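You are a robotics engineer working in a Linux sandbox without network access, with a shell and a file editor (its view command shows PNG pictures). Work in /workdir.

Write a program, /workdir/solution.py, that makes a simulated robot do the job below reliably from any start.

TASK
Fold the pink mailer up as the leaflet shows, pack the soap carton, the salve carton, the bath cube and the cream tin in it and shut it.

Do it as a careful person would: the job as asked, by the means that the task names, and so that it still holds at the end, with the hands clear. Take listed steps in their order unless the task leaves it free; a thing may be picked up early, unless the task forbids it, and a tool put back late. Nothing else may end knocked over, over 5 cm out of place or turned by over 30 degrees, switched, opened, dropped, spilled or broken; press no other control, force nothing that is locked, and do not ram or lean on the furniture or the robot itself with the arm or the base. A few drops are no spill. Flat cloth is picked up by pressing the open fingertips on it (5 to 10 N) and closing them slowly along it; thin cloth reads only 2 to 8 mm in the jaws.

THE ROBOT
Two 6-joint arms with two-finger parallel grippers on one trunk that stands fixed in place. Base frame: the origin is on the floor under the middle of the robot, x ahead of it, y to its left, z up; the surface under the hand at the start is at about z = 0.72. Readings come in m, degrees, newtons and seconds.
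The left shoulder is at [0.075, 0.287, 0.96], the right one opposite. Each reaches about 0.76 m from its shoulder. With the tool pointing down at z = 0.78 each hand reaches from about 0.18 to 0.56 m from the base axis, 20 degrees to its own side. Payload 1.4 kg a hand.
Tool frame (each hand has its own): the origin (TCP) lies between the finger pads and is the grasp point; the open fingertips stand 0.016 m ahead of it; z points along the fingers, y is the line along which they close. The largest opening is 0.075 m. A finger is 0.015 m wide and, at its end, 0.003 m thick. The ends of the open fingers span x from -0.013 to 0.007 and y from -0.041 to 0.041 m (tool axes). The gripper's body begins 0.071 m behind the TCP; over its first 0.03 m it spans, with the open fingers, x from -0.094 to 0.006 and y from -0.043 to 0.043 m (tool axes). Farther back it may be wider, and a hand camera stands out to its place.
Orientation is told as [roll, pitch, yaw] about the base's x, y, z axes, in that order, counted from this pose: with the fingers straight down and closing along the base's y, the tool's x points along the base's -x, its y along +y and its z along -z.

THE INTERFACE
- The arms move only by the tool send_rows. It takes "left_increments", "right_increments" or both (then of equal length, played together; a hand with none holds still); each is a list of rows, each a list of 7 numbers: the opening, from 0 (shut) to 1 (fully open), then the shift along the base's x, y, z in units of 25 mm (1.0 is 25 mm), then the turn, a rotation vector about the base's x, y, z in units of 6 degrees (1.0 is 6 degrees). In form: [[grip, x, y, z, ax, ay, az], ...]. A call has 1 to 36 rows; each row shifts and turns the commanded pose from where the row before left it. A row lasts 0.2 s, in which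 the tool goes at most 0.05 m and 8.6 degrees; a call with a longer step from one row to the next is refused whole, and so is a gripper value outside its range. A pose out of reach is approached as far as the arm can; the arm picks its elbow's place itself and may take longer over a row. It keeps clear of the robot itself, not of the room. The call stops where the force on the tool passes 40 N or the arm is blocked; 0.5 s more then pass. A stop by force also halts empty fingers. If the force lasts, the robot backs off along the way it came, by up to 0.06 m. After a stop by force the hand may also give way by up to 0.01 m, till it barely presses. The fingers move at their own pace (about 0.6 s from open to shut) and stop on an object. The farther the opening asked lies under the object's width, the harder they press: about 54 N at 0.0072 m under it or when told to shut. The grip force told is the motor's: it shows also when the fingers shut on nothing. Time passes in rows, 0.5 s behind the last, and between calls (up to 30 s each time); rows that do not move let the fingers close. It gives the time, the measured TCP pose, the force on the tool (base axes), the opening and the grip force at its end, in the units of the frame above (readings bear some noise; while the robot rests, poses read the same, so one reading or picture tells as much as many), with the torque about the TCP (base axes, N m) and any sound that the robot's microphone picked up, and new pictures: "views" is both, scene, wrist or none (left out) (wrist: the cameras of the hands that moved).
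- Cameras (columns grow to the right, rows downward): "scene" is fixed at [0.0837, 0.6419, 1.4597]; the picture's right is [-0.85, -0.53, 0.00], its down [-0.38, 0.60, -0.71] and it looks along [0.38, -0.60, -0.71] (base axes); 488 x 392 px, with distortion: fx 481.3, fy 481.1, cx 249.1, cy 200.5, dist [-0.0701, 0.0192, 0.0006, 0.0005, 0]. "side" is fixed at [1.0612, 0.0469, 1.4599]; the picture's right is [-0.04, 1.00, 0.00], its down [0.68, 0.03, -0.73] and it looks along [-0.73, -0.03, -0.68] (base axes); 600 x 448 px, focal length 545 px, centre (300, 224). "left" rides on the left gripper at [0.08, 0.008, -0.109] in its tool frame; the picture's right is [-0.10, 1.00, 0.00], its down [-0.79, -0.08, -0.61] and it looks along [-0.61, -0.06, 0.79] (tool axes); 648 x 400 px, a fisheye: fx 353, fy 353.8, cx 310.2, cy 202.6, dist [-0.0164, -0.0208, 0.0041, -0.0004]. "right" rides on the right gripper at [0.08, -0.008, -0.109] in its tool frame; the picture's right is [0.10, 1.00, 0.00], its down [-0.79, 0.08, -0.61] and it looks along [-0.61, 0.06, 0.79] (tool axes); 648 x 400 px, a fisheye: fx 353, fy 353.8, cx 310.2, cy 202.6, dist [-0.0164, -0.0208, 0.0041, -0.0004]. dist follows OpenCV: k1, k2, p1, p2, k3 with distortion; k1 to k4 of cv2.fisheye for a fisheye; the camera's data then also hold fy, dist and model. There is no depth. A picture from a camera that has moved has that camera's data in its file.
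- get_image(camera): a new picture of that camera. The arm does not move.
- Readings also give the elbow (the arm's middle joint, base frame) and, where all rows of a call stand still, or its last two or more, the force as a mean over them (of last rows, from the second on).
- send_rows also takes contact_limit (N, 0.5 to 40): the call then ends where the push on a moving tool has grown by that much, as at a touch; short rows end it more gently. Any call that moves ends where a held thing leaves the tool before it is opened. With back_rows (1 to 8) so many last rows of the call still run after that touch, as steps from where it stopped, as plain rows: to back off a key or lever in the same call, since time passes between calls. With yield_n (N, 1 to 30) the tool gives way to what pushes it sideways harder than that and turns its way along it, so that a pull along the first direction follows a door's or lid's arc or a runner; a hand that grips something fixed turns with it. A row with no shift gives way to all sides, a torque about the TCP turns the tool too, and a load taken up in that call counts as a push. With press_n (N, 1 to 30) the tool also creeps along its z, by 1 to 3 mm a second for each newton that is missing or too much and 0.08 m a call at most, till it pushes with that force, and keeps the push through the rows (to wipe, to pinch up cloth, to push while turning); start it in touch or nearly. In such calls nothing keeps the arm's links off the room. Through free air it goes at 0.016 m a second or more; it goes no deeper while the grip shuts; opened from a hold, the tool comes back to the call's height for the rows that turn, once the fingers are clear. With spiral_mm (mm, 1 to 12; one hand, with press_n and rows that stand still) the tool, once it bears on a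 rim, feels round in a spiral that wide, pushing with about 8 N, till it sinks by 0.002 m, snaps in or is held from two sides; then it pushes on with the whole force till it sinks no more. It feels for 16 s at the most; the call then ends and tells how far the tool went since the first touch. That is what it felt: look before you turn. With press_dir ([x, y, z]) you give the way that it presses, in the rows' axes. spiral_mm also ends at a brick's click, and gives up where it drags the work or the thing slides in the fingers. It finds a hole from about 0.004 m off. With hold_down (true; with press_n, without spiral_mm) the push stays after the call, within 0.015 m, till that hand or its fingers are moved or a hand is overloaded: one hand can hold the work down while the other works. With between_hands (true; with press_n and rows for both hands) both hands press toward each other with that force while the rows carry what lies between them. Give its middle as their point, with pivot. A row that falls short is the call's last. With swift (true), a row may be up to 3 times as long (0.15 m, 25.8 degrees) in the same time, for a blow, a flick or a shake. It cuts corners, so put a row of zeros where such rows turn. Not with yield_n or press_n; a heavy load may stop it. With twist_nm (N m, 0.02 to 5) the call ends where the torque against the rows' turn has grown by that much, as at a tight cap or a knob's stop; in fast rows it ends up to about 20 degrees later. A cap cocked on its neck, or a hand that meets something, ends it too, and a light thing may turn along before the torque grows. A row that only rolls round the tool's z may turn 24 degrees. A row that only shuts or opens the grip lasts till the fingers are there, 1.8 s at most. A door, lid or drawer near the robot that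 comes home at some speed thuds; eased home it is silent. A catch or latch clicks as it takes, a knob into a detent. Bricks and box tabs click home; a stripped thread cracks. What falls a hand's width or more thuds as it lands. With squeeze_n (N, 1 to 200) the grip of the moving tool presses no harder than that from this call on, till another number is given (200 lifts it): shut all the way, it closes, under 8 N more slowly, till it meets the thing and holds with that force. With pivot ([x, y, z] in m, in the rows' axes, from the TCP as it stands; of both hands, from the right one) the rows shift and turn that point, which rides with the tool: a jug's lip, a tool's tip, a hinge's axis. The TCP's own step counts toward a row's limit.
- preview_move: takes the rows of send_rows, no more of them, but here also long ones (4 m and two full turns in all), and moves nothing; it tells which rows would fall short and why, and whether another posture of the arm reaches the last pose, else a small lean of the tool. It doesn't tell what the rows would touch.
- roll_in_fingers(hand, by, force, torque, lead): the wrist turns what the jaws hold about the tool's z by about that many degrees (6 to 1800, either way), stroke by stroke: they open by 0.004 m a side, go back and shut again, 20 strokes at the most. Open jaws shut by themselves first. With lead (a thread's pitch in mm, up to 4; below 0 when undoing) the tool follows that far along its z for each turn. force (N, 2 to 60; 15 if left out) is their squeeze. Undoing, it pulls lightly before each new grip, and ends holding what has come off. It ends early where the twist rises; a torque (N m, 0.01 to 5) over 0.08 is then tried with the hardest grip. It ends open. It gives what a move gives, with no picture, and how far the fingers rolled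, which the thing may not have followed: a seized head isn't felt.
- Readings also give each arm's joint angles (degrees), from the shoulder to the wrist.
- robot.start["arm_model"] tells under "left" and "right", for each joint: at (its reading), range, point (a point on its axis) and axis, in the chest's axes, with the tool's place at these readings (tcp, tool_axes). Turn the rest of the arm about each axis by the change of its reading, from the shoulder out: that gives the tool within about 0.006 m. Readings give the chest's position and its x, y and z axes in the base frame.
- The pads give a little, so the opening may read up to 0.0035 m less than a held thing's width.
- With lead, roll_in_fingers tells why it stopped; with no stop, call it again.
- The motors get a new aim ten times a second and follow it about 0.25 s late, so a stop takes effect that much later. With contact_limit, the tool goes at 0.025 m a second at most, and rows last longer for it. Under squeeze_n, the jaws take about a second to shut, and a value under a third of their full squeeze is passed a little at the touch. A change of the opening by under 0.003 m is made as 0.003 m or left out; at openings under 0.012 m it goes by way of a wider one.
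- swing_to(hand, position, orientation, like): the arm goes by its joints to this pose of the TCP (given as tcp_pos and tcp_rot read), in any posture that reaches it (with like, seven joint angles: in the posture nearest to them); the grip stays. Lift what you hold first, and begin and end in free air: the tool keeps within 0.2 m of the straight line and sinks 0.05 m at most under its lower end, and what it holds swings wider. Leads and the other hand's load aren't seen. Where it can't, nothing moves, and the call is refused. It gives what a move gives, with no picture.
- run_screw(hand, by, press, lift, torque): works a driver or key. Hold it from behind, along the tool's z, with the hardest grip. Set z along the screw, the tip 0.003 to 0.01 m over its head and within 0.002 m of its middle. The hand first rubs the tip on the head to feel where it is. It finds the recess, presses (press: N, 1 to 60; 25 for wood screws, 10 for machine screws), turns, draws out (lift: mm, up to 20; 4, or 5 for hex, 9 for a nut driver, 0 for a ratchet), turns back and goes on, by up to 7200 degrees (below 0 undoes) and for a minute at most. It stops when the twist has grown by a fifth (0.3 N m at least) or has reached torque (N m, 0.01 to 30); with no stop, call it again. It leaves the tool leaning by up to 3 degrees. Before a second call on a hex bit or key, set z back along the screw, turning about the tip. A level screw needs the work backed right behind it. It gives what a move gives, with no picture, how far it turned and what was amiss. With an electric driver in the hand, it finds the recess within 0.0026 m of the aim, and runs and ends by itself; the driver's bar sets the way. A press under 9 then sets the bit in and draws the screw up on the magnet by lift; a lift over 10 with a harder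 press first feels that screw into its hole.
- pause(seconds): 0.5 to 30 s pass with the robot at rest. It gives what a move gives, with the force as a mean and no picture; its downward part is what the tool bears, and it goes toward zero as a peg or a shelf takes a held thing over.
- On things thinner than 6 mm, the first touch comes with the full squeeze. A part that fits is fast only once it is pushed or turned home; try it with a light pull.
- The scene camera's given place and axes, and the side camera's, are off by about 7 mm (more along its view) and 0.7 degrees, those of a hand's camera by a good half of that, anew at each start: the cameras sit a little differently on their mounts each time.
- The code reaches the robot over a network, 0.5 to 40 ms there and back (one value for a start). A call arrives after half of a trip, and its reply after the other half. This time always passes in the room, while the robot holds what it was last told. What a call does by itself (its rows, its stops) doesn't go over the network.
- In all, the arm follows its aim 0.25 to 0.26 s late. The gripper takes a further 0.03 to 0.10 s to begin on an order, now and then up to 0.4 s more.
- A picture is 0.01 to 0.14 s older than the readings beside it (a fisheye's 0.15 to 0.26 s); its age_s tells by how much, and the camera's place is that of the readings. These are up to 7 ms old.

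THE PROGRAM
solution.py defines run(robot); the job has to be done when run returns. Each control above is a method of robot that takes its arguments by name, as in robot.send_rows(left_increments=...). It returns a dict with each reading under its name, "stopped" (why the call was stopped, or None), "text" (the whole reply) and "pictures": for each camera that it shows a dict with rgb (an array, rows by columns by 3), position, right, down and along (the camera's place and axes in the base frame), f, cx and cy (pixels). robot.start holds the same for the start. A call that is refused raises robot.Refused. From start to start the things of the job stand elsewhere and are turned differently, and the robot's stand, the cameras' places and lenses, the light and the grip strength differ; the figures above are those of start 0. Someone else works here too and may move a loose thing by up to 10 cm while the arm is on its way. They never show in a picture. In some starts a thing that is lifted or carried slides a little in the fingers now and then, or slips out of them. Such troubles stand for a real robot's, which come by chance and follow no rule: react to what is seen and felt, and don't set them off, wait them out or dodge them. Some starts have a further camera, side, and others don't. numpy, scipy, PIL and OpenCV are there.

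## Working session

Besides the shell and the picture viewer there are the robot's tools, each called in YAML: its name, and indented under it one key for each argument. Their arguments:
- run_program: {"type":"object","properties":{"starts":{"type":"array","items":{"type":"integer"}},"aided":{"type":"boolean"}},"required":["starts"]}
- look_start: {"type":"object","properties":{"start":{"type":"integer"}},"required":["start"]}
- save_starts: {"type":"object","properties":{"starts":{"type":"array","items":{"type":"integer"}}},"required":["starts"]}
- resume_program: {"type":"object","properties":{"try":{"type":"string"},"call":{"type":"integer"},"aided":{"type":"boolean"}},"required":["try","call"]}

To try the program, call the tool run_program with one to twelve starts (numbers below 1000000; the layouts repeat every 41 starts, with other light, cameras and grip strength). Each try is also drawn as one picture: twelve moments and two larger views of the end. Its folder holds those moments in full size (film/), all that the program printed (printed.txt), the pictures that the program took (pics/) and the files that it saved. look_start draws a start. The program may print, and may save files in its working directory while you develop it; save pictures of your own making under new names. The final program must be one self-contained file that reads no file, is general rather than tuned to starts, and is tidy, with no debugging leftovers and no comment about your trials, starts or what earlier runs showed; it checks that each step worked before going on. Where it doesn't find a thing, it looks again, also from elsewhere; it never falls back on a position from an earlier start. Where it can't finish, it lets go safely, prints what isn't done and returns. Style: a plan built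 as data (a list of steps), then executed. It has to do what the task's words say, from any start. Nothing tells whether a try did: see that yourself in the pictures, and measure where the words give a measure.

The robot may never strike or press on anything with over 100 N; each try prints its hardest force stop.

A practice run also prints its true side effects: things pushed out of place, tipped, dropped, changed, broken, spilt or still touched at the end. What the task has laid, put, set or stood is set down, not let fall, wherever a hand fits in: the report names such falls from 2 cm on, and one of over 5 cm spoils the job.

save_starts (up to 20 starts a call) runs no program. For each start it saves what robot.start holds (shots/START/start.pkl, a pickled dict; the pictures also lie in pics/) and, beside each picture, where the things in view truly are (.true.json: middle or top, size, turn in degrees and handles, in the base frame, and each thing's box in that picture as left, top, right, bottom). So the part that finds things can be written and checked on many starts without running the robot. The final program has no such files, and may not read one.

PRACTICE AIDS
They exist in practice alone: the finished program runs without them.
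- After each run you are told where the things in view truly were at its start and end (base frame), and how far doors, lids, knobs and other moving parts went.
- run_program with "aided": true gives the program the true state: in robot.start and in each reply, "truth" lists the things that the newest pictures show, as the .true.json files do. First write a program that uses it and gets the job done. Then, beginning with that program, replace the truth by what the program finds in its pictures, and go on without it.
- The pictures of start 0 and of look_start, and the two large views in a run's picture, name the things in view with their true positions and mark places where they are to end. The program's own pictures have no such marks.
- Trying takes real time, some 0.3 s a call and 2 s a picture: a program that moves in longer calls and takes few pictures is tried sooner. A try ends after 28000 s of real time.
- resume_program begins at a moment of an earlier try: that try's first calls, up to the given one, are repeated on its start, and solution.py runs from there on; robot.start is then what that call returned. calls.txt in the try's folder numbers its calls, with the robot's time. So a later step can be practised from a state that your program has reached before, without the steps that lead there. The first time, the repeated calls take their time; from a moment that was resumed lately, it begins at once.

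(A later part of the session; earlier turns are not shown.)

```bash
cd /workdir/dev; cat folds.py
```

```text
from job import *

# ---------------------------------------------------------------- folding the tray


def finger(opening):
    """The end of one finger, in the hand's frame; with a negative opening, of the other."""
    return 0, opening / 2, 0


def push(force, rotation, tip):
    """Force and torque about the hand's middle for a push with one of its points."""
    return np.r_[force, np.cross(rotation @ np.asarray(tip, float), force) / 1000]


def panel(name, angles):
    return BLANK.poses(angles)[name]


def hold_down(side, x, y, rotation, force):
    side.approach(at((x, y, 28), rotation), 0)
    side.go(at((x, y, 3), rotation), load(0, 0, -force), speed=8)


def lift_off(side, x=0, z=30):
    side.go(load(), moved(side.here, x=x, z=z))


def prise_up(side, edge, y, span, roll):
    """Lifts a flat flap: one finger pins the card behind its crease while the other grips its edge and rolls it up."""
    anchor, level = (edge - span, y, CARD), math.degrees(CARD / span)

    def stand(lean, pin, toe):
        rotation = tilted(0, lean)
        return (at(anchor, rotation, finger(span)), None,
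                push(-pin * Z, rotation, finger(span)) + push(-toe * Z, rotation, finger(-span)))

    start = stand(level, 0, 0)[0]
    side.approach(moved(start, z=30), min(OPEN, span + 13), confirm=True)
    side.go(moved(start, z=8), start, stand(level, 4, 4), speed=6, wait=1)
    side.go(jaws(span), wait=3)
    side.go(stand(level, 22, 5), wait=1)
    side.go(jaws(span - 8), wait=4, squeeze_n=10)
    side.go(stand(level, 22, 2.5), stand(level, 22, 0),
            *(stand(-angle, 22, -min(2, angle / 2.5)) for angle in (0, 2, 5, *np.linspace(9, roll, 4))), wait=2)
    top, _, pin = stand(-roll, 17.6, 0)
    side.go((None, min(OPEN, span + 14), pin), (moved(top, x=4), None, ()),
            at(np.add(anchor, (4, 0, 45)), tilted(), finger(span)), squeeze_n=200)


# For each wall: the hand's slant on the ear, how far along it and at what angle it is taken, where and how the other
# hand holds the blank meanwhile, the crank's way as (wall's angle, ear's angle, upward push), the angle that it goes
# on to if the arm reaches that far, and the angle that the wall springs back to.
CRANKS = {
    'back': (28, 32, 66, (60, 0, tilted(0, 25, 0), 10),
             ((15, 55, 1), (30, 48, 1), (60, 28, 0), (90, 0, -1), (110, -15, -3), (125, -24, -4), (140, -30, -5)), 140, 70),
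    'front': (43, 24, 60, (55, -15, tilted(90, 25, -10), 8),
              ((30, 42, 0), (60, 30, 0), (75, 15, 0), (90, -8, -1), (105, -25, -3), (120, -30, -4), (142, -36, -5)), 154, 80),
}


def raise_wall(side, wall):
    """Takes the wall by its ear and cranks it well past upright, so that it stands when it springs back."""
    slant, along, taken, holder, way, utmost, standing = CRANKS[wall]
    s, ear, rest, fork = (1 if wall == 'back' else -1), wall + ' ear', side.angle(wall), 36

    def on_ear(bend, fold, slant=slant, along=along, height=41, opening=0, lag=0):
        rotation = turn(-Y * lag) @ turn(Z * s * slant) @ tilted(0, 90)
        return panel('right ' + ear, {wall: bend, 'right ' + ear: fold}) @ at(
            (95 + along, s * (54 + height), 0 if opening else CARD / 2), rotation, finger(-opening))

    def under(x, y, z):
        return panel(wall, {wall: rest}) @ at((x, s * y, z), turn(Z * s * 10) @ tilted(0, 52), finger(-fork))

    def further(reached):
        """The ways to go on from that angle, the farthest first; some draw the blank along a little."""
        for bend, (yaw, y), fold in itertools.product(
                range(utmost, reached, -2), ((0, 0), (0, -12), (-6, -12), (0, -24), (-12, -24)), (-38, -34, -30)):
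            pose = on_ear(bend, fold, slant - 4)
            yield moved(about(pose[:3, 3], Z * yaw) @ pose, y=y)

    if side.angle(ear) < 10 and rest < 8:
        prise_up(side, 145, s * 76, 64, 29)
        side.expect({ear: 15})
    side.approach(under(160, 88, 14), fork, confirm=True)
    hold_down(side.other, *holder)
    side.go(under(150, 87, 5.5), under(135, 85, 5.5), speed=6)
    side.go(*(on_ear(rest, fold, slant * share, 38, 36, fork, lag) for fold, lag, share in
              ((30, 15, 0.45), (45, 10, 0.7), (taken, 4, 1))), on_ear(rest, taken, opening=fork), speed=6)
    side.go(*((on_ear(rest, taken, opening=fork * share), fork * share) for share in (0.75, 0.5, 0.25, 0)), wait=3)
    side.expect({ear: taken})
    side.job.require(side.hand.width > 1.2, f'the {ear} is not in the fingers')
    lift_off(side.other, x=10, z=20)
    side.job.stand_back(side.other.hand)
    beyond = [] if side.job.rehearsing else next(
        ([(pose, None, (0, 0, -6.5))] for pose in further(way[-1][0]) if side.hand.reaches(side.world(pose), 0, 1.5)), [])
    way = [(on_ear(bend, fold), None, (0, 0, force)) for bend, fold, force in way if bend > min(rest, 70) + 10]
    side.go(*way, *beyond, speed=6)
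    side.job.pause(6)
    side.go(*way[:-4:-1], (way[-4][0], None, ()), speed=8)
    side.go(jaws(24), jaws(24), drawn_back(side.here, 50), speed=10)
    side.expect({wall: standing, ear: -3})


# The way of the shut fingers behind each ear: its angle; how far along it, up it and off it they are; their lean.
SWEEPS = {
    'back': ((0, 66, 28, 20, 0, 55, -5), (0, 35, 28, 20, 0, 55, -5), (25, 33, 26, 13, 0, 50, -20),
             (50, 35, 22, 6, 0, 45, -27), (90, 41, 17, 4, 0, 32, -38), (125, 42, 16, 5, 0, 25, -42),
             (160, 42, 16, 5, 0, 10, -45)),
    'front': ((0, 66, 26, 22, -45, 32, -20), (0, 34, 26, 22, -45, 32, -20), (45, 38, 22, 6, -30, 36, -25),
              (90, 42, 16, 4, -10, 38, -20), (125, 42, 16, 6, 0, 35, -15), (160, 42, 16, 7, 0, 28, -6)),
}


def fold_ears(side):
    """Sweeps both ears of one side far in, so that they spring back to a right angle."""
    hold_down(side.other, 140, 0, tilted(60, 20, -10), 14)
    for wall, sweep in SWEEPS.items():
        s, ear, way = (1 if wall == 'back' else -1), wall + ' ear', []
        if wall == 'front' or side.angle(ear) < 40:
            for fold, along, height, off, *lean in sweep:
                pose = panel('right ' + ear, {wall: side.angle(wall), 'right ' + ear: fold})
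                way.append((at(carry(pose, (95 + along, s * (54 + height), -off)), tilted(*lean)), 0,
                            pose[:3, 2] * 0.8 * (fold > 30)))
            side.approach(way[0][0], 0, confirm=wall == 'back')
            side.go(*way[1:], speed=8, wait=1)
            side.go((way[-2][0], 0, ()), way[-3][0], moved(way[-3][0], x=25), moved(way[-3][0], x=50, z=25), speed=12)
            side.expect({ear: 82})
    lift_off(side.other)


def start_side_wall(side):
    prise_up(side, 222.3, -26, 58.5, 35)
    side.expect({'top': 2, 'inner': 14})


def on_inner(outer, top, inner, along, y=0, off=0):
    """The inner wall's pose for these angles, and a point on its outer face."""
    pose = panel('right inner', {'right outer': outer, 'right top': top, 'right inner': inner})
    return pose, carry(pose, (163 + along, y, -off))


def clasp(side, confirm=False):
    """Takes hold of a finished side wall."""
    rotation = tilted(0, 0, -28)
    side.approach(at((95, -32, 80), rotation), 30, confirm)
    side.go(at((95, -12, 40), rotation), (at((95, -12, 39), rotation), 0), wait=3, speed=10, squeeze_n=20)
    side.go(load(0, 0, -12))


def unclasp(side):
    side.go(load(), (moved(side.here, z=1), 30), moved(side.here, y=-22, z=43), squeeze_n=200, speed=12)


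def stand_up_side(side):
    """Gets a finger under the side's end and swings the side upright; it springs back about half way."""
    fork = 36

    def under(point, out, back):
        return at(point, tilted(0, out, back), finger(-fork))

    def behind(outer, bend, out, back, along=44, off=0):
        return under(on_inner(outer, bend, bend, along, 0, off)[1], out, back)

    side.approach(under((235, 0, 14), 50, -8), fork, confirm=True)
    if side.other.angle('outer') < 80:
        hold_down(side.other, 55, 0, tilted(20, 15, -24), 14)
    side.go(under((225, 0, 5), 50, -8), under((212, 0, 5), 50, -8), speed=6)
    side.go(behind(6, 10, 50, -8), behind(25, 11, 50, -10), behind(50, 10, 45, -15), behind(75, 10, 40, -20),
            behind(90, 14, 35, -25), speed=8)
    side.go(behind(70, 10, 35, -25), behind(40, 9, 45, -15), behind(40, 9, 45, -15, 75, 10), speed=10)
    side.expect({'outer': 42, 'top': 1, 'inner': 16})


def clamped(outer, top, force=0, along=4):
    """The waypoint with the fingers on both faces of the inner wall, their ends that far from the top crease."""
    pose = panel('right top', {'right outer': outer, 'right top': top})
    grip = at((156.3 + along, -34, CARD / 2), turn(Y * 90) @ tilted(0, 0, -30))
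    return pose @ grip, None, turn(-Y * outer) @ Z * force


def crease_top(side):
    """Clamps the inner crease flat and bends the stiffer top crease alone, past a right angle."""
    rest, bend = side.angle('outer'), side.angle('top') + side.angle('inner') / 2
    side.approach(clamped(rest, bend, along=76)[0], 50)
    side.go(clamped(rest, bend, along=14), speed=10)
    side.go(clamped(rest, bend), speed=4, wait=1)
    side.go(jaws(0), wait=5, squeeze_n=200)
    side.job.require(1.2 < side.hand.width < 4.5, 'the side is not in the fingers')
    side.go(clamped(40, 45, -2.5), clamped(18, 85, -4), clamped(4, 111, -4.5), speed=6)
    side.job.pause(4)
    side.go(clamped(20, 88, -1), clamped(48, 58, 1.5), speed=6)
    side.go((clamped(38, 60)[0], 30, ()), clamped(30, 62, along=76), speed=8)
    side.expect({'outer': 24, 'top': 55, 'inner': 12})


FLANK, SLOPE = (-22, 0, -18), tilted(-90, 44, 0)


def bear_on_ears(side):
    """Holds the mailer down with the flanks of the open fingers on this side's ears; the back ear is taken higher up."""
    back, front = (carry(panel('right back ear', {'back': side.angle(wall), 'right back ear': 90}), (95 + along, 124 - 0.56 * along, 0))[1]
                   for wall, along in (('back', 28), ('front', 32)))
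    y, opening = (back - front) / 2, min(74, back + front - 12)
    side.approach(at((99, y, 78), SLOPE, FLANK), opening, confirm=True)
    side.go(at((99, y, 60), SLOPE, FLANK), (None, None, push(-13 * Z, SLOPE, FLANK)), speed=6, wait=1)


def gather(side, opening, y=-1, wait=1):
    """Leads the ears with the fingers that bear on them: the nearer these are, the farther in lean front and back wall."""
    side.go((at((97, y, 46 + opening / 5), SLOPE, FLANK), opening), speed=1, wait=wait)
    side.expect({'front': 89, 'back': 90})


def tuck_ears(side):
    """Pushes both ears in, so that they do not stand over the flat side."""
    rotation = tilted(-90, 35, 0)
    side.approach(at((135, 0, 38), rotation), 44)
    side.go(at((84, 0, 34), rotation), speed=8, wait=1)
    side.go(at((135, 0, 42), rotation), speed=14)
    side.expect({'front ear': 88, 'back ear': 88})


PALM = (6, 0, -80)


def raked(out):
    """A hand that leans far along a side wall, and by that much out over it."""
    return turn(Y * out) @ tilted(0, 0, -47)


def astride(x, z, out=0):
    """The hand's pose across a side wall."""
    return at((x, 26, z), raked(out))


def on_wall(outer, top, inner, along, out, force, off=0):
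    """The waypoint with one fingertip on the inner wall and the other behind the outer wall, at these angles."""
    point, across = on_inner(outer, top, inner, along, 26, off)[1], turn(Y * out) @ X
    face = panel('right outer', {'right outer': outer})
    opening = min(44, (point - face[:3, 3]) @ face[:3, 2] / max(0.1, -across @ face[:3, 2]))
    return at(point, raked(out), finger(opening)), opening, force


def push_up_side(side):
    """Pushes the outer wall upright from behind; it springs back about half way."""
    def behind(outer, off=3, along=47):
        return at(carry(panel('right outer', {'right outer': outer}), (98.3 + along, -10, -off)),
                  tilted(0, 60 - outer / 3, -20))

    rest = max(15, side.angle('outer'))
    side.approach(behind(rest, 7, 85), 0)
    side.go(behind(rest, 6), *((behind(outer), 0, turn(-Y * outer) @ Z * 2) for outer in (rest + 15, 70, 94)), speed=6, wait=3)
    side.go((behind(70), 0, ()), behind(40, 6), behind(40, 6, 85), speed=10)
    side.expect({'outer': 50})


def lean_in(side):
    """Brings the side nearly upright, so that it has passed the lid's wing."""
    rest, top, inner = map(side.angle, ('outer', 'top', 'inner'))
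    side.approach(*on_wall(rest, top, inner, 18, 42, (), off=16)[:2])
    side.go(on_wall(rest + 2, top + 2, inner, 18, 42, ()), on_wall(76, top + 12, inner + 4, 22, 40, (-1.5, 0, -1)), speed=5)


def roll_in(side, gathering):
    """Leads the inner wall over the ears and down between the front and the back wall, which get more room if it sticks."""
    leaning, level = side.here, on_wall(89, 82, 25, 24, 30, (-1, 0, -3))
    for opening in (34, 39, 45):
        if gathering:
            gather(side.other, opening, wait=2)
        side.go(level, speed=4, wait=1)
        if side.actual[2, 3] < level[0][2, 3] + 5.5:
            break
        side.go((leaning, None, (-1.5, 0, 0)), speed=4)
    side.go(on_wall(89, 90, 42, 30, 12, (-1.5, 0, -2.5)), speed=4)
    side.job.require(side.actual[2, 3] < 49, 'the inner wall does not go down')
    side.expect({'top': 60, 'inner': 35})


def squeeze(side):
    """Slides down on both faces of the double wall and squeezes it shut."""
    side.go((astride(83, 27, 2), 36, (-1.5, 0, -2)), (astride(84, 16, -4), 34), speed=4, wait=1)
    side.go((astride(90, 16, -4), 22, (-1.5, 0, -1)), (astride(95, 16, 5), 0, (-1, 0, 0)), wait=4, speed=2, squeeze_n=200)
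    for _ in range(3):
        if side.hand.width > 11.5:
            side.go(*(astride(95, 16, out) for out in (10, -4, 10, 3)), wait=1, speed=3)
    side.job.require(6 < side.hand.width < 11.5, 'the side wall does not close')


def press_tabs(side, clicks, gathering):
    """Bears on the fold with the palm till the tabs click; the fingers, gripping askew, keep them over their slots."""
    def bearing(z, down, opening):
        return astride(middle, z, -7), opening, push(-down * Z, raked(-7), PALM)

    def home():
        return side.job.body.clicks >= clicks + 2

    for grip, y, eased in ((8, -1, 27), (11, -4, 27), (14, 1, 28), (11, -6, 30)):
        middle = side.actual[0, 3] - 2
        side.go(bearing(17, 3, 17), wait=1, speed=4)
        if gathering and not home():
            gather(side.other, eased, y, wait=3)  # A wall that is drawn right in gets under the fold.
        side.go(bearing(16, 4, 0), wait=5, squeeze_n=grip)
        side.go(bearing(12, 10, 0), bearing(11, 22, 0), speed=2, wait=3)
        if gathering:
            gather(side.other, 19, y, wait=2)
        side.go(bearing(11, 22, 17), wait=3, squeeze_n=200)
        if home():
            break
        side.go(bearing(17, 2, 17), (astride(middle + 2, 16), 0, ()), speed=4, wait=3)
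    side.job.require(side.job.body.clicks > clicks, 'the tabs do not click')
    side.expect({'outer': 90, 'top': 90, 'inner': 90})
    side.go(bearing(11, 2, 18), (astride(middle + 2, 16), 26, ()), speed=3)
    side.go(moved(astride(middle + 2, 80), y=-25), speed=10)


def fold_side(side):
    """Makes one double side wall, while the other hand keeps the tray square and in its place."""
    job, other, second = side.job, side.other, side.other.angle('outer') > 80
    if side.angle('outer') < 20 and side.angle('top') + side.angle('inner') < 8:
        start_side_wall(side)
    if side.angle('top') > 30:
        job.survey({side.crease('outer'): 90, side.crease('inner'): 110})
    if second:
        clasp(other, confirm=True)
    if side.angle('top') < 30:
        if second:
            tuck_ears(side)
        stand_up_side(side)
        job.look([side.hand], {side.crease('outer'): SPRUNG_BACK})
        job.require(side.angle('outer') > 22, 'the side has not come up')
        crease_top(side)
        push_up_side(side)
        if not second:
            lift_off(other, z=70)
    elif side.angle('outer') < 44:
        push_up_side(side)
    clicks = job.body.clicks
    if not second:
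        bear_on_ears(other)
    if side.angle('outer') > 75:
        side.approach(moved(astride(88, 80), y=-25), 36)
    else:
        lean_in(side)
        if not second:
            gather(other, 27)
        roll_in(side, not second)
    if not second:
        gather(other, 22)
    squeeze(side)
    press_tabs(side, clicks, not second)
    if second:
        unclasp(other)
        side.expect({'front': 89.5, 'back': 90})
    else:
        lift_off(other, x=10, z=35)


# ---------------------------------------------------------------- shutting the lid
# With the back wall upright, the lid's frame is the mailer's, turned about the lid's crease.


def lid_at(angle):
    return about((0, 54, 59.05), X * angle)


def on_wing(lid, x, y, z=108, out=72, opening=0):
    """The hand's pose across the lid's edge; the lower the lid is, the nearer to its end, to pass over the side wall."""
    return lid_at(lid) @ at((x, y, z + np.interp(lid, (20, 50), (0, 23))), tilted(90, out, 0), finger(opening))


def hold_lid(side):
    """Pinches the lid across its flat wing."""
    lid = side.angle('lid')
    side.approach(on_wing(lid, 155, 54, 112, 68), 34, confirm=True)
    side.go(on_wing(lid, 66, 54, 94, 68), speed=10)
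    side.go((on_wing(lid, 65, 54, 94, 68), 0), wait=4, squeeze_n=40)
    side.job.require(side.hand.width > 1.2, 'the lid is not in the fingers')


def fold_wing(side):
    """Sweeps the wing round with one finger and pinches it flat on the lid; the hand keeps holding both."""
    lid, opening = side.angle('lid'), 42
    swing = [(38, 18)] + [(39 * math.cos(a) + 4 * math.sin(a), 4 * math.cos(a) - 39 * math.sin(a))
                          for a in np.radians([15, 35, 60, 85, 105, 122])]
    way = [on_wing(lid, 87 + x, 54 + y, 112, opening=opening) for x, y in swing]
    side.approach(moved(way[0], x=22), opening)
    side.go(way[0])
    side.track(way[1:])
    side.go((on_wing(lid, 66, 51), 0, ()), speed=3, wait=4, squeeze_n=40)
    side.expect({'wing': 172})
    side.job.require(side.hand.width > 3.5, 'the wing is not folded')


def release_wing(side, lid):
    side.go((on_wing(lid, 72, 44), 28, ()), (on_wing(lid, 88, 42), 36), on_wing(lid, 130, 42),
            speed=5, squeeze_n=200)
    side.expect({'wing': 100})


def on_tuck(lid, tuck, along, back, opening, force=0, off=0):
    """The waypoint with the front finger on the tuck, that far from its crease."""
    pose = panel('tuck', {'back': 90, 'lid': lid, 'tuck': tuck})
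    return at(carry(pose, (25, 216.2 + along, -off)), tilted(90, 0, -back), finger(opening)), opening, pose[:3, 2] * force


def wedge(lid, back, push, across=0, tuck=120, along=29):
    """The waypoint with the tuck's crease between the fingers, which push toward the lid's crease and across that."""
    front, rear = math.radians(180 - tuck - lid + back), math.radians(lid - back)
    opening = along * math.cos(front) * (math.tan(rear) + math.tan(front)) + 3
    return *on_tuck(lid, tuck, along, back, opening)[:2], lid_at(lid + 8)[:3, :3] @ (0, -across, -push)


def on_lid(lid, back, off, opening=72):
    """Pose and opening with the rear finger on the lid, that far from its end."""
    return at(carry(lid_at(lid), (25, 55.35, 163.5 - off)), tilted(90, 0, -back), finger(-opening)), opening


def fold_tuck(side, lid):
    """Sweeps the tuck down onto the wings, harder where it does not yield. Tells whether it sits between the fingers."""
    def behind(tuck, force, off=2, along=43):
        return on_tuck(lid + 2, tuck, along - tuck / 14, lid + 2 - tuck / 18, opening, force, off)

    reached, force, opening = side.angle('tuck'), 3, 52
    side.approach(behind(reached - 8, 0, 20, 66)[0], opening)
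    side.go(behind(reached - 8, 0, 20), behind(reached, 1), speed=10)
    side.other.go(load(0, 2.5, -3))
    while reached < 96 and force < 13:
        side.go(behind(min(reached + 25, 112), force), speed=7)
        _, y, z = carry(inverse(lid_at(lid + 2)) @ side.actual, finger(opening))
        before, reached = reached, math.degrees(math.atan2(54 - y, z - 163.5))
        force += 1.5 * (reached < before + 11)
    side.other.go(load())
    for force in (8, 10, 12):
        side.go(wedge(lid, lid - 4, force, 1.5), speed=4, wait=2)
        short = (inverse(side.here) @ side.actual)[2, 3]
        if short > -1.5:
            break
    side.go(wedge(lid, lid - 4, 5.5, 1))
    return abs(short) < 7.5


def fold_wings(side):
    """Folds both wings in; the other hand goes on holding the lid and its wing."""
    job, other, rest = side.job, side.other, min(55, side.angle('lid'))
    side.expect({'lid': rest})
    first = other.angle('wing') < 30
    if first:
        hold_lid(other)
        fold_wing(side)
        grip = other.here
        other.go((grip, 34, ()), drawn_back(grip, 25), moved(drawn_back(grip, 25), x=70, z=15),
                 speed=10, wait=1, squeeze_n=200)
        job.look([other.hand])
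    fold_wing(other)
    if first:
        release_wing(side, rest)
    other.go(on_wing(max(17, rest), 66, 51), speed=5, wait=1)
    side.expect({'lid': max(15, rest)})


BACKSTOP = tilted(0, 54, 5)


def lead_tuck_in(side):
    """Folds the tuck and leads it in behind the front wall, while the other hand backs the tray."""
    job, other = side.job, side.other
    for tries in range(1, 4):
        job.look([side.hand], {'lid': 60, 'tuck': 90} if tries > 1 else {'lid': 60})
        rest = side.angle('lid')
        if fold_tuck(side, rest):
            break
        side.go((side.here, 60, ()), drawn_back(side.here, 85), speed=8)
        side.approach(on_wing(rest, 190, 54, 112), 42)
        job.require(tries < 3, 'the tuck does not fold')
    side.expect({'tuck': 116})
    release_wing(other, rest)
    other.go(moved(other.here, x=32, y=28))
    other.approach(at((45, 78, 48), BACKSTOP), 0)
    other.go(at((-2, 70, 40), BACKSTOP), at((-4, 61, 40), BACKSTOP), speed=6)
    side.expect({'lid': 45, 'tuck': 60})
    for lid, back in ((28, 17), (45, 25), (58, 30), (64, 33), (70, 36), (74, 37), (78, 38), (82, 38)):
        if lid == 45:
            other.go(load(0, -2, 0))
        if rest < lid <= 70 or lid > 70 and side.actual[2, 3] > 81:
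            side.go(wedge(lid, back, 6.5, 1.5), speed=5)
    other.go(load())
    side.go((*on_lid(72, 25, 26, 50), (0, 0, -3)), (*on_lid(76, 15, 24), (0, 0, -4)), speed=4, wait=1)


def shut_lid(side):
    """Folds the wings and the tuck in, unless they are in, and presses the lid down."""
    job, other, ajar = side.job, side.other, side.angle('lid') > 68
    if ajar:
        side.approach(*on_lid(side.angle('lid') - 18, 12, 24))
    else:
        fold_wings(side)
        lead_tuck_in(side)
    for lid, force in ((84, 5), (90, 12)):
        side.go((*on_lid(lid, 11, 24), (0, 0, -force)), speed=4, wait=1)
    job.pause(25 if ajar else 8)
    side.go(load(), on_lid(60, 10, 24)[0], speed=4)
    side.go(moved(side.here, z=45), speed=12)
    if not ajar:
        other.go(at((10, 72, 42), BACKSTOP), at((45, 78, 48), BACKSTOP), speed=8)
    side.expect({'lid': 90, 'tuck': 88})
    job.look([side.hand], {'lid': 100})
    if side.angle('lid') < 68:
        side.expect({'tuck': 50})
        job.look([side.hand], {'lid': 100, 'tuck': 100})
```

```bash
cd /workdir/dev; cat plan.py
```

```text
from folds import *

# ---------------------------------------------------------------- the goods
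# For each: its place in the mailer, how far before its middle it is taken and the hand's lean.

Packing = collections.namedtuple('Packing', 'x y ahead lean')
PACKING = {
    'soap carton': Packing(-43, 4, 4, 28),
    'salve carton': Packing(-1, 4, 4, 28),
    'bath cube': Packing(39, 23, 5, 37),
    'cream tin': Packing(42, -20, -2, 22),
}
OTHER_LEANS = (14, 0, -14, 42, -28)  # These serve only to move an item on the table.
UNDER_THE_LID = block((-170, 170), (54, 140), (0, 0))


def grasp(name, lean):
    """The hand's pose in the frame of an item that lies as it will in the mailer."""
    return at((0, -PACKING[name].ahead, 8.5), tilted(0, 0, -lean))


def in_tray(job, item):
    return np.all(np.abs(carry(inverse(job.mailer.pose), item.pose[:3, 3])[:2]) < (95, 54))


def best_grasp(job, hand, item, leans=()):
    """The slack and the pose of the best way for this hand to take the item: as for packing, else with one of these leans."""
    things, best = cKDTree(job.obstacles(but=item.name)), (-math.inf, None)
    for lean in (PACKING[item.name].lean, *leans):
        for angle in range(90, 450, item.form.period) if best[0] < 8 else ():
            pose = item.pose @ on_table(0, 0, angle, CARD * in_tray(job, item)) @ grasp(item.name, lean)
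            over = moved(pose, z=25 + item.form.thickness)
            slack = min(hand.margin(pose), hand.margin(over), 30)
            if slack > max(0, best[0]):
                shape, above = (hand.shape(end, item.form.width + 16) for end in (pose, over))
                slack = min(slack, min(map(hand.body_gap, (shape, above))) / 1.5,
                            3 * (things.query(shape[:, :3])[0] - shape[:, 3]).min())
            best = max(best, (slack, pose), key=lambda option: option[0])
    return best


def pick_up(job, hand, name, leans):
    """Goes over the item, looks again where it is and takes it."""
    for _ in range(5):
        before = job.items[name]
        width, over = before.form.width, 75 if in_tray(job, before) else 25 + before.form.thickness
        job.travel(hand, moved(best_grasp(job, hand, before, leans)[1], z=over), width + 16, wait=1)
        views = job.views([hand])
        found = (job.find_item(name, views if over == 75 else views[:1], near(before.pose[:3, 3], 60))
                 or job.find_item(name, views, near(before.pose[:3, 3], 140)))
        if not found:
            job.seek_items([name])
            continue
        job.items[name] = found
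        slack, pose = best_grasp(job, hand, found, leans)
        job.require(slack > 1, f'the {name} cannot be taken where it lies')
        if found.form is before.form and offset(hand.goal, moved(pose, z=over), 30) < 14:
            job.move({hand: [moved(pose, z=over - 12), moved(pose, z=found.form.thickness)]}, speed=8, wait=1)
            hand.take_up_lag()
            job.move({hand: [pose]}, speed=7, wait=1)
            job.move({hand: [(moved(pose, z=-0.2), 0)]}, wait=5, squeeze_n=9)
            job.require(abs(hand.width - width + 1) < 4.5, f'the {name} is not in the fingers')
            return
    raise Trouble(f'the {name} is not where it was seen')


def way_is_clear(job, name, begin, end):
    """Whether the item passes the others on the straight way between two places."""
    line = np.linspace(begin[:2], end[:2], 20)
    return all(cdist(line, [item.pose[:2, 3]]).min() > item.form.radius + job.items[name].form.radius + 8
               for other, item in job.items.items() if other != name and not in_tray(job, item))


def carry_high(job, hand, name, pose):
    def raised(base):
        options = [moved(base, z=max(0, height - base[2, 3])) for height in (80, 66, 53)]
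        return next((option for option in options if hand.reaches(option, 0, 1)), options[-1])

    job.move({hand: [raised(hand.goal)]}, speed=10)
    job.travel(hand, raised(pose), 0, speed=25, but=name, held=hand.width)


def carry_low(job, hand, name, pose):
    """Carries the item to over a pose on the table: just clear of the table, or of the items that are in the way."""
    begin, card = hand.goal, job.mailer.points
    height = 12 if way_is_clear(job, name, begin[:3, 3], pose[:3, 3]) else 36
    way = [moved(blend(begin, pose, part), z=height) for part in np.linspace(0, 1, 25)[1:]]
    standing = lifted(np.r_[card[card[:, 2] > 8], [-1000 * Z]], 0)
    if all(hand.reaches(step, 0, 2) and gap(hand.shape(step, hand.width), standing) > 5 for step in way):
        job.move({hand: [moved(begin, z=height), moved(pose, z=height)]}, speed=12)
    else:
        carry_high(job, hand, name, pose)


def put_down(job, hand, name, pose):
    job.move({hand: [(moved(pose, z=6), None, None), (pose, None, np.r_[-Z, 0, 0, 0])]}, speed=6, wait=1)
    job.require(hand.holds, f'the {name} has slipped out')
    job.require(hand.lag < 14, f'the {name} does not go down')
    job.move({hand: [(moved(pose, z=0.2), job.items[name].form.width + 4, np.zeros(6))]}, wait=2, squeeze_n=200)
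    job.move({hand: [(moved(pose, z=job.items[name].form.thickness + 5), None, None)]}, speed=10)


@contextlib.contextmanager
def holding(job, hand, name, leans=()):
    """Takes the item. If what is done with it goes wrong, puts it back, or looks where it has fallen."""
    try:
        pick_up(job, hand, name, leans)
        source, hand.burden = hand.goal, job.items[name].form
        yield
    except Trouble:
        if not hand.opening and hand.burden and hand.holds:
            carry_high(job, hand, name, source)
            put_down(job, hand, name, source)
        elif not hand.opening:
            job.fallen.add(name)
        hand.burden = None
        job.let_go(hand.name)
        job.seek_items(list(job.items))
        raise
    finally:
        hand.burden = None


def in_the_way(job, points):
    spots = cKDTree(points)
    return [name for name, item in job.items.items()
            if spots.query(item.pose[:2, 3])[0] < item.form.radius + 12 and not in_tray(job, item)]


def hand_for(job, name):
    return job.body.left if job.items[name].pose[1, 3] > job.mailer.pose[1, 3] else job.body.right


def free_places(job, name, points):
    """The item as it might lie clear of these points and of all room that the job needs, the nearest first."""
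    item, taken = job.items[name], cKDTree(np.r_[points, job.keep_free])
    here, radius = item.pose[:2, 3], item.form.radius
    others = [other.pose[:2, 3] for other in (job.mailer, *job.items.values()) if other is not item]
    spots = GROUND[::3, ::3][job.on_mat(radius)[::3, ::3]]
    spots = spots[(taken.query(spots)[0] > radius + 22) & (cdist(spots, others).min(1) > 90)]
    spots = sorted(spots, key=lambda spot: np.linalg.norm(spot - here) + 60 * (not way_is_clear(job, name, here, spot)))
    return (item.changed(on_table(*spot, yaw_of(item.pose) + by)) for spot in spots[:300] for by in (0, 30, -30, 60, -60))


def set_aside(job, name, points):
    """Moves an item to the nearest spot where it will not be in the way and can be taken again."""
    hand = hand_for(job, name)
    with holding(job, hand, name, OTHER_LEANS):
        held = inverse(job.items[name].pose) @ hand.goal
        goal = next((goal for goal in free_places(job, name, points)
                     if all(hand.reaches(moved(goal.pose @ held, z=z), 0, 6) for z in (0, 50))
                     and best_grasp(job, hand, goal)[0] > 10), None)
        job.require(goal, f'there is no room to set the {name} aside')
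        end = goal.pose @ held
        carry_low(job, hand, name, end)
        put_down(job, hand, name, end)
    job.items[name] = goal
    job.move({hand: [moved(end, z=25 + goal.form.thickness)]})


def make_room(job, points, least=-math.inf):
    """Sets aside what lies among these points and can be taken with that much slack, beginning with the easiest."""
    def slack(name):
        return best_grasp(job, hand_for(job, name), job.items[name], OTHER_LEANS)[0]

    for name in sorted(in_the_way(job, points), key=slack, reverse=True):
        if slack(name) > least:
            set_aside(job, name, points)


def lies_well(job, item):
    """Whether the item lies in the tray and leaves room for the wings and the tuck."""
    x, y, _ = carry(inverse(job.mailer.pose), item.points).T
    return np.abs(x).max() < 84 and -46 < y.min() and y.max() < 57


def pack(side, name):
    """Takes an item from the table, sets it down at its place in the mailer and looks whether it is there."""
    job, hand, packing = side.job, side.hand, PACKING[name]
    place = on_table(packing.x, packing.y, 0, CARD) @ grasp(name, packing.lean)
    above = moved(place, y=-12 * (packing.y > 0), z=70)
    beside = moved(above, x=hand.side * 175 - packing.x)
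    if job.rehearsing:
        job.move({hand: [(job.mailer.pose @ pose, 44, None) for pose in (above, place)]})
        job.room = np.r_[job.room, UNDER_THE_LID]
        return
    if name not in job.items:
        return
    job.stand_back(side.other.hand)
    inside = in_tray(job, job.items[name])
    if not inside and best_grasp(job, hand, job.items[name])[0] < 3:
        set_aside(job, name, job.mailer.points[:, :2])
    if not inside or not lies_well(job, job.items[name]) and best_grasp(job, hand, job.items[name])[0] > 3:
        with holding(job, hand, name):
            if inside:
                job.move({hand: [moved(hand.goal, z=70)]}, speed=8)
            else:
                carry_low(job, hand, name, job.mailer.pose @ moved(beside, z=-70 - CARD))
                job.move({hand: [job.mailer.pose @ beside]}, speed=12, wait=1)
                job.look([hand])
            job.move({hand: [job.mailer.pose @ above]}, speed=10, wait=1)
            job.confirm(hand)
            job.move({hand: [job.mailer.pose @ moved(place, z=z) for z in (52, 30)]}, speed=10, wait=1)
            job.require(hand.lag < 14, f'the {name} does not go down')
            hand.take_up_lag()
            put_down(job, hand, name, job.mailer.pose @ place)
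        job.items[name] = job.items[name].changed(job.mailer.pose @ on_table(packing.x, packing.y, 90))
        job.move({hand: [job.mailer.pose @ above]}, speed=12)
    views = [job.view_tray(hand, carry(inverse(job.mailer.pose), job.items[name].pose[:3, 3])[0]), *job.views([])]
    if agreement(job.items[name], views)[0] < 250:
        job.survey()
        job.seek_items([name])
        job.require(in_tray(job, job.items[name]), f'the {name} is not in the mailer')
    item = job.items.pop(name)
    job.packed.append(item.changed(inverse(job.mailer.pose) @ item.pose))


# ---------------------------------------------------------------- placing the mailer


def handles(side, poses):
    """Poses, best first, in which the hand can lead the mailer through these poses of its own."""
    job, hand = side.job, side.hand
    if side.angle('outer') > 70:
        return [at((95, -12, 39), tilted(0, 0, -28))]
    spots = [(65, 0), (65, 30)]
    spots += [(135, 0), (135, -25), (135, 25)] if side.angle('outer') < 8 else []
    spots += [(65, 150), (110, 170)] if side.angle('back') < 8 else []
    card, options = cKDTree(job.mailer.points), []
    balls = hand_shape(0, hand.side)
    far = np.linalg.norm(balls[:, :3], axis=1)
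    for (x, y), yaw, out, back in itertools.product(spots, (-90, -60, -30, 0, 30, 60, 90), (0, 18), (0, -15, -30)):
        local = at((x, y, 3), tilted(yaw, out, back))
        along = [pose @ inverse(job.mailer.pose) @ side.world(local) for pose in poses]
        slack = min(20, *map(hand.margin, along), *(pose[0, 3] - job.near + 32 for pose in along))
        if slack > 3:
            clear = (card.query(carry(along[0], balls[:, :3]))[0] - 1.5 - balls[:, 3]) / np.clip(far / 80, 0.25, 1)
            slack = min(slack, clear[far > 14].min(), *(hand.body_gap(hand.shape(pose, 0)) - 10 for pose in along))
        if slack > 3:
            options.append((slack + x / 15 - abs(y) / 50, local))
    return [local for _, local in sorted(options, key=lambda option: -option[0])]


def lead(job, goal):
    """Moves the hands that bear on the mailer as if they took it along to the goal, with the pull that this needs."""
    paths, begin = {}, job.mailer.pose
    for hand in job.body.hands.values():
        way = [blend(begin, goal, part) @ inverse(begin) @ hand.goal for part in np.linspace(0, 1, 7)]
        pulls = [np.r_[(b - a)[:2, 3] * 2.6 / max(0.7, np.linalg.norm((b - a)[:2, 3])), -7, 0, 0, 0] for a, b in zip(way, way[1:])]
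        paths[hand] = [(None, None, pulls[0])] + [(pose, None, pull) for pose, pull in zip(way[1:], pulls)]
    job.move(paths, speed=9, wait=1)
    job.mailer = job.mailer.changed(blend(begin, goal, 0.9))


def drag(job, stance):
    """Leads the mailer with both hands to the stance, or as far toward it as they can."""
    sides, begin = [Side(job, name) for name in HANDS], job.mailer.pose

    def apart(pair):
        return all(gap(*(side.hand.shape(pose @ inverse(begin) @ side.world(local), 0)
                         for side, local in zip(sides, pair))) > 20 for pose in poses)

    for share in (1, 0.6, 0.3):
        goal = blend(begin, stance, share)
        poses = [blend(begin, goal, part) for part in (0, 0.55, 1.1)]
        pair = next(filter(apart, itertools.product(*(handles(side, poses)[:12] for side in sides))), None)
        if pair:
            break
    job.require(pair, 'the mailer cannot be moved to where it is needed')
    for side, local in zip(sides, pair):
        if side.angle('outer') > 70:
            clasp(side)
        else:
            side.approach(moved(local, z=28), 0, confirm=side is sides[1])
    down = np.r_[-7 * Z, 0, 0, 0]
    job.move({side.hand: [side.world(local), (None, None, down)] for side, local in zip(sides, pair)}, speed=9)
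    with contextlib.suppress(Trouble):
        for _ in range(4):
            lead(job, goal)
            job.look([side.hand for side in sides])
            if offset(job.mailer.pose, goal) < 5:
                break
    job.move({side.hand: [(moved(side.hand.goal, *(side.hand.pose - side.hand.goal)[:2, 3]), None, down)] for side in sides})
    for side in sides:
        (unclasp if side.angle('outer') > 70 else lift_off)(side)


def swept(mailer, stance):
    flat = carry(inverse(mailer.pose), mailer.points[mailer.points[:, 2] < 40])
    return np.concatenate([carry(blend(mailer.pose, stance, part), thinned(flat))[:, :2] for part in np.linspace(0, 1, 9)])


def rehearse(job, steps):
    rehearsal = Rehearsal(job)
    for step in steps:
        step.action(Side(rehearsal, step.side), *step.arguments)
    return rehearsal


def choose_stance(job, rehearsal):
    """The worth and the pose of the best place for the mailer: easy to reach, near, and with few items in the way."""
    best, here = (-99, None), job.mailer.pose
    for spread in ((120, 140, 48), (20, 24, 6), (8, 8, 2)):
        middle = best[1] or (390, 0, -90)
        for place in itertools.product(*(np.linspace(m - s, m + s, 9 if best[1] is None else 5) for m, s in zip(middle, spread))):
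            cost = np.linalg.norm(place[:2] - here[:2, 3]) / 120 + abs(wrap(place[2] - yaw_of(here))) / 30
            worth = min(12, rehearsal.slack(on_table(*place), max(-12, best[0] + cost))) - cost
            if worth > best[0]:
                best = max(best, (worth - 0.8 * len(in_the_way(job, rehearsal.footprint(on_table(*place)))), place))
    return best[0], on_table(*best[1])


def take_stance(job, rehearsal, stance, wanted):
    """Moves the mailer to the stance unless what was rehearsed can be done where it is, and clears the room for that."""
    wanted = min(wanted, rehearsal.slack(stance) - 2)
    for less in (0, 1, 2, 3):
        if rehearsal.slack(job.mailer.pose) >= max(1.5, wanted - less) or job.mailer.angles['lid'] > 25:
            break
        make_room(job, swept(job.mailer, stance))
        make_room(job, rehearsal.footprint(stance), least=8)
        drag(job, stance)
        job.survey()
    job.require(rehearsal.slack(job.mailer.pose) > 1, 'the mailer does not lie where the hands can work on it')
    make_room(job, rehearsal.footprint(job.mailer.pose))


# ---------------------------------------------------------------- the plan

Step = collections.namedtuple('Step', 'title side action arguments bends')
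Stage = collections.namedtuple('Stage', 'stance steps')
ATTEMPTS = 4


def stage_options(job):
    """The stages of the job in their order, each as the ways to do it; a way is a list of steps."""
    def wall(name):
        return [[Step(f'raise the {name} wall', side, raise_wall, (name,),
                      {name: (52, 110), f'{side} {name} ear': (-60, 130), f'{side} wing': (-90, 180)})] for side in HANDS]

    tray = [Step(f'fold the {side} ears in', side, fold_ears, (),
                 {f'{side} back ear': (40, 180), f'{side} front ear': (40, 180)}) for side in HANDS]
    tray += [Step(f'lift the end of the {side} side', side, start_side_wall, (), {f'{side} inner': (6, 60)}) for side in HANDS]
    tray += [Step(f'fold the {side} side wall', side, fold_side, (),
                  {f'{side} outer': (78, 110)}) for side in HANDS[::-1]]
    goods = [Step(f'pack the {name}', hand_for(job, name).name, pack, (name,), {}) for name in GOODS]
    lid = [Step('shut the lid', 'right', shut_lid, (),
                {'lid': (83, 100), 'tuck': (-90, 130), 'left wing': (-90, 130), 'right wing': (-90, 130)})]
    return [wall('back'), wall('front'), [tray + goods + lid]]


def make_plan(job):
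    """Chooses for each stage the way to do it and the mailer's place."""
    plan, state = [], Rehearsal(job)
    for ways in stage_options(job):
        rehearsals = [rehearse(state, steps) for steps in ways]
        (_, stance), steps, rehearsal = max(zip((choose_stance(state, each) for each in rehearsals), ways, rehearsals),
                                            key=lambda option: option[0][0])
        job.keep_free = np.r_[job.keep_free, swept(state.mailer, stance), rehearsal.footprint(stance)]
        state.mailer = rehearsal.mailer.changed(stance)
        plan.append(Stage(stance, steps))
    return plan


def carry_out(job, stage, step):
    """Does a step and looks whether it worked, again and again if need be."""
    for _ in range(ATTEMPTS):
        try:
            first = step is stage.steps[0]
            take_stance(job, rehearse(job, stage.steps if first else [step]), stage.stance, 7 if first else 3)
            step.action(Side(job, step.side), *step.arguments)
            job.survey({crease: high for crease, (_, high) in step.bends.items()})
            for crease, (low, high) in step.bends.items():
                job.require(low <= job.mailer.angles[crease] <= high,
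                            f'the {crease} is at {job.mailer.angles[crease]:.0f} degrees')
            return
        except (Trouble, job.robot.Refused) as trouble:
            print(f'{step.title}: {trouble}')
            job.let_go(step.side)
            with contextlib.suppress(Trouble):
                job.survey({crease: high for crease, (_, high) in step.bends.items()})
    raise Trouble(f'could not {step.title}')


def prepare(job):
    """Finds the things and makes the plan, as a list of (stage, step)."""
    for _ in range(ATTEMPTS):
        try:
            job.get_bearings()
            return [(stage, step) for stage in make_plan(job) for step in stage.steps]
        except (Trouble, job.robot.Refused) as trouble:
            print(f'look round: {trouble}')
            job.let_go()
    raise Trouble('could not find the mailer and the goods')


def run(robot):
    job, left = Job(robot), None
    try:
        left = prepare(job)
        while left:
            carry_out(job, *left[0])
            left.pop(0)
    except Exception as trouble:
        job.let_go()
        print(f'Stopped: {trouble}. Not done: {", ".join(step.title for _, step in left) if left else "anything"}.')
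```

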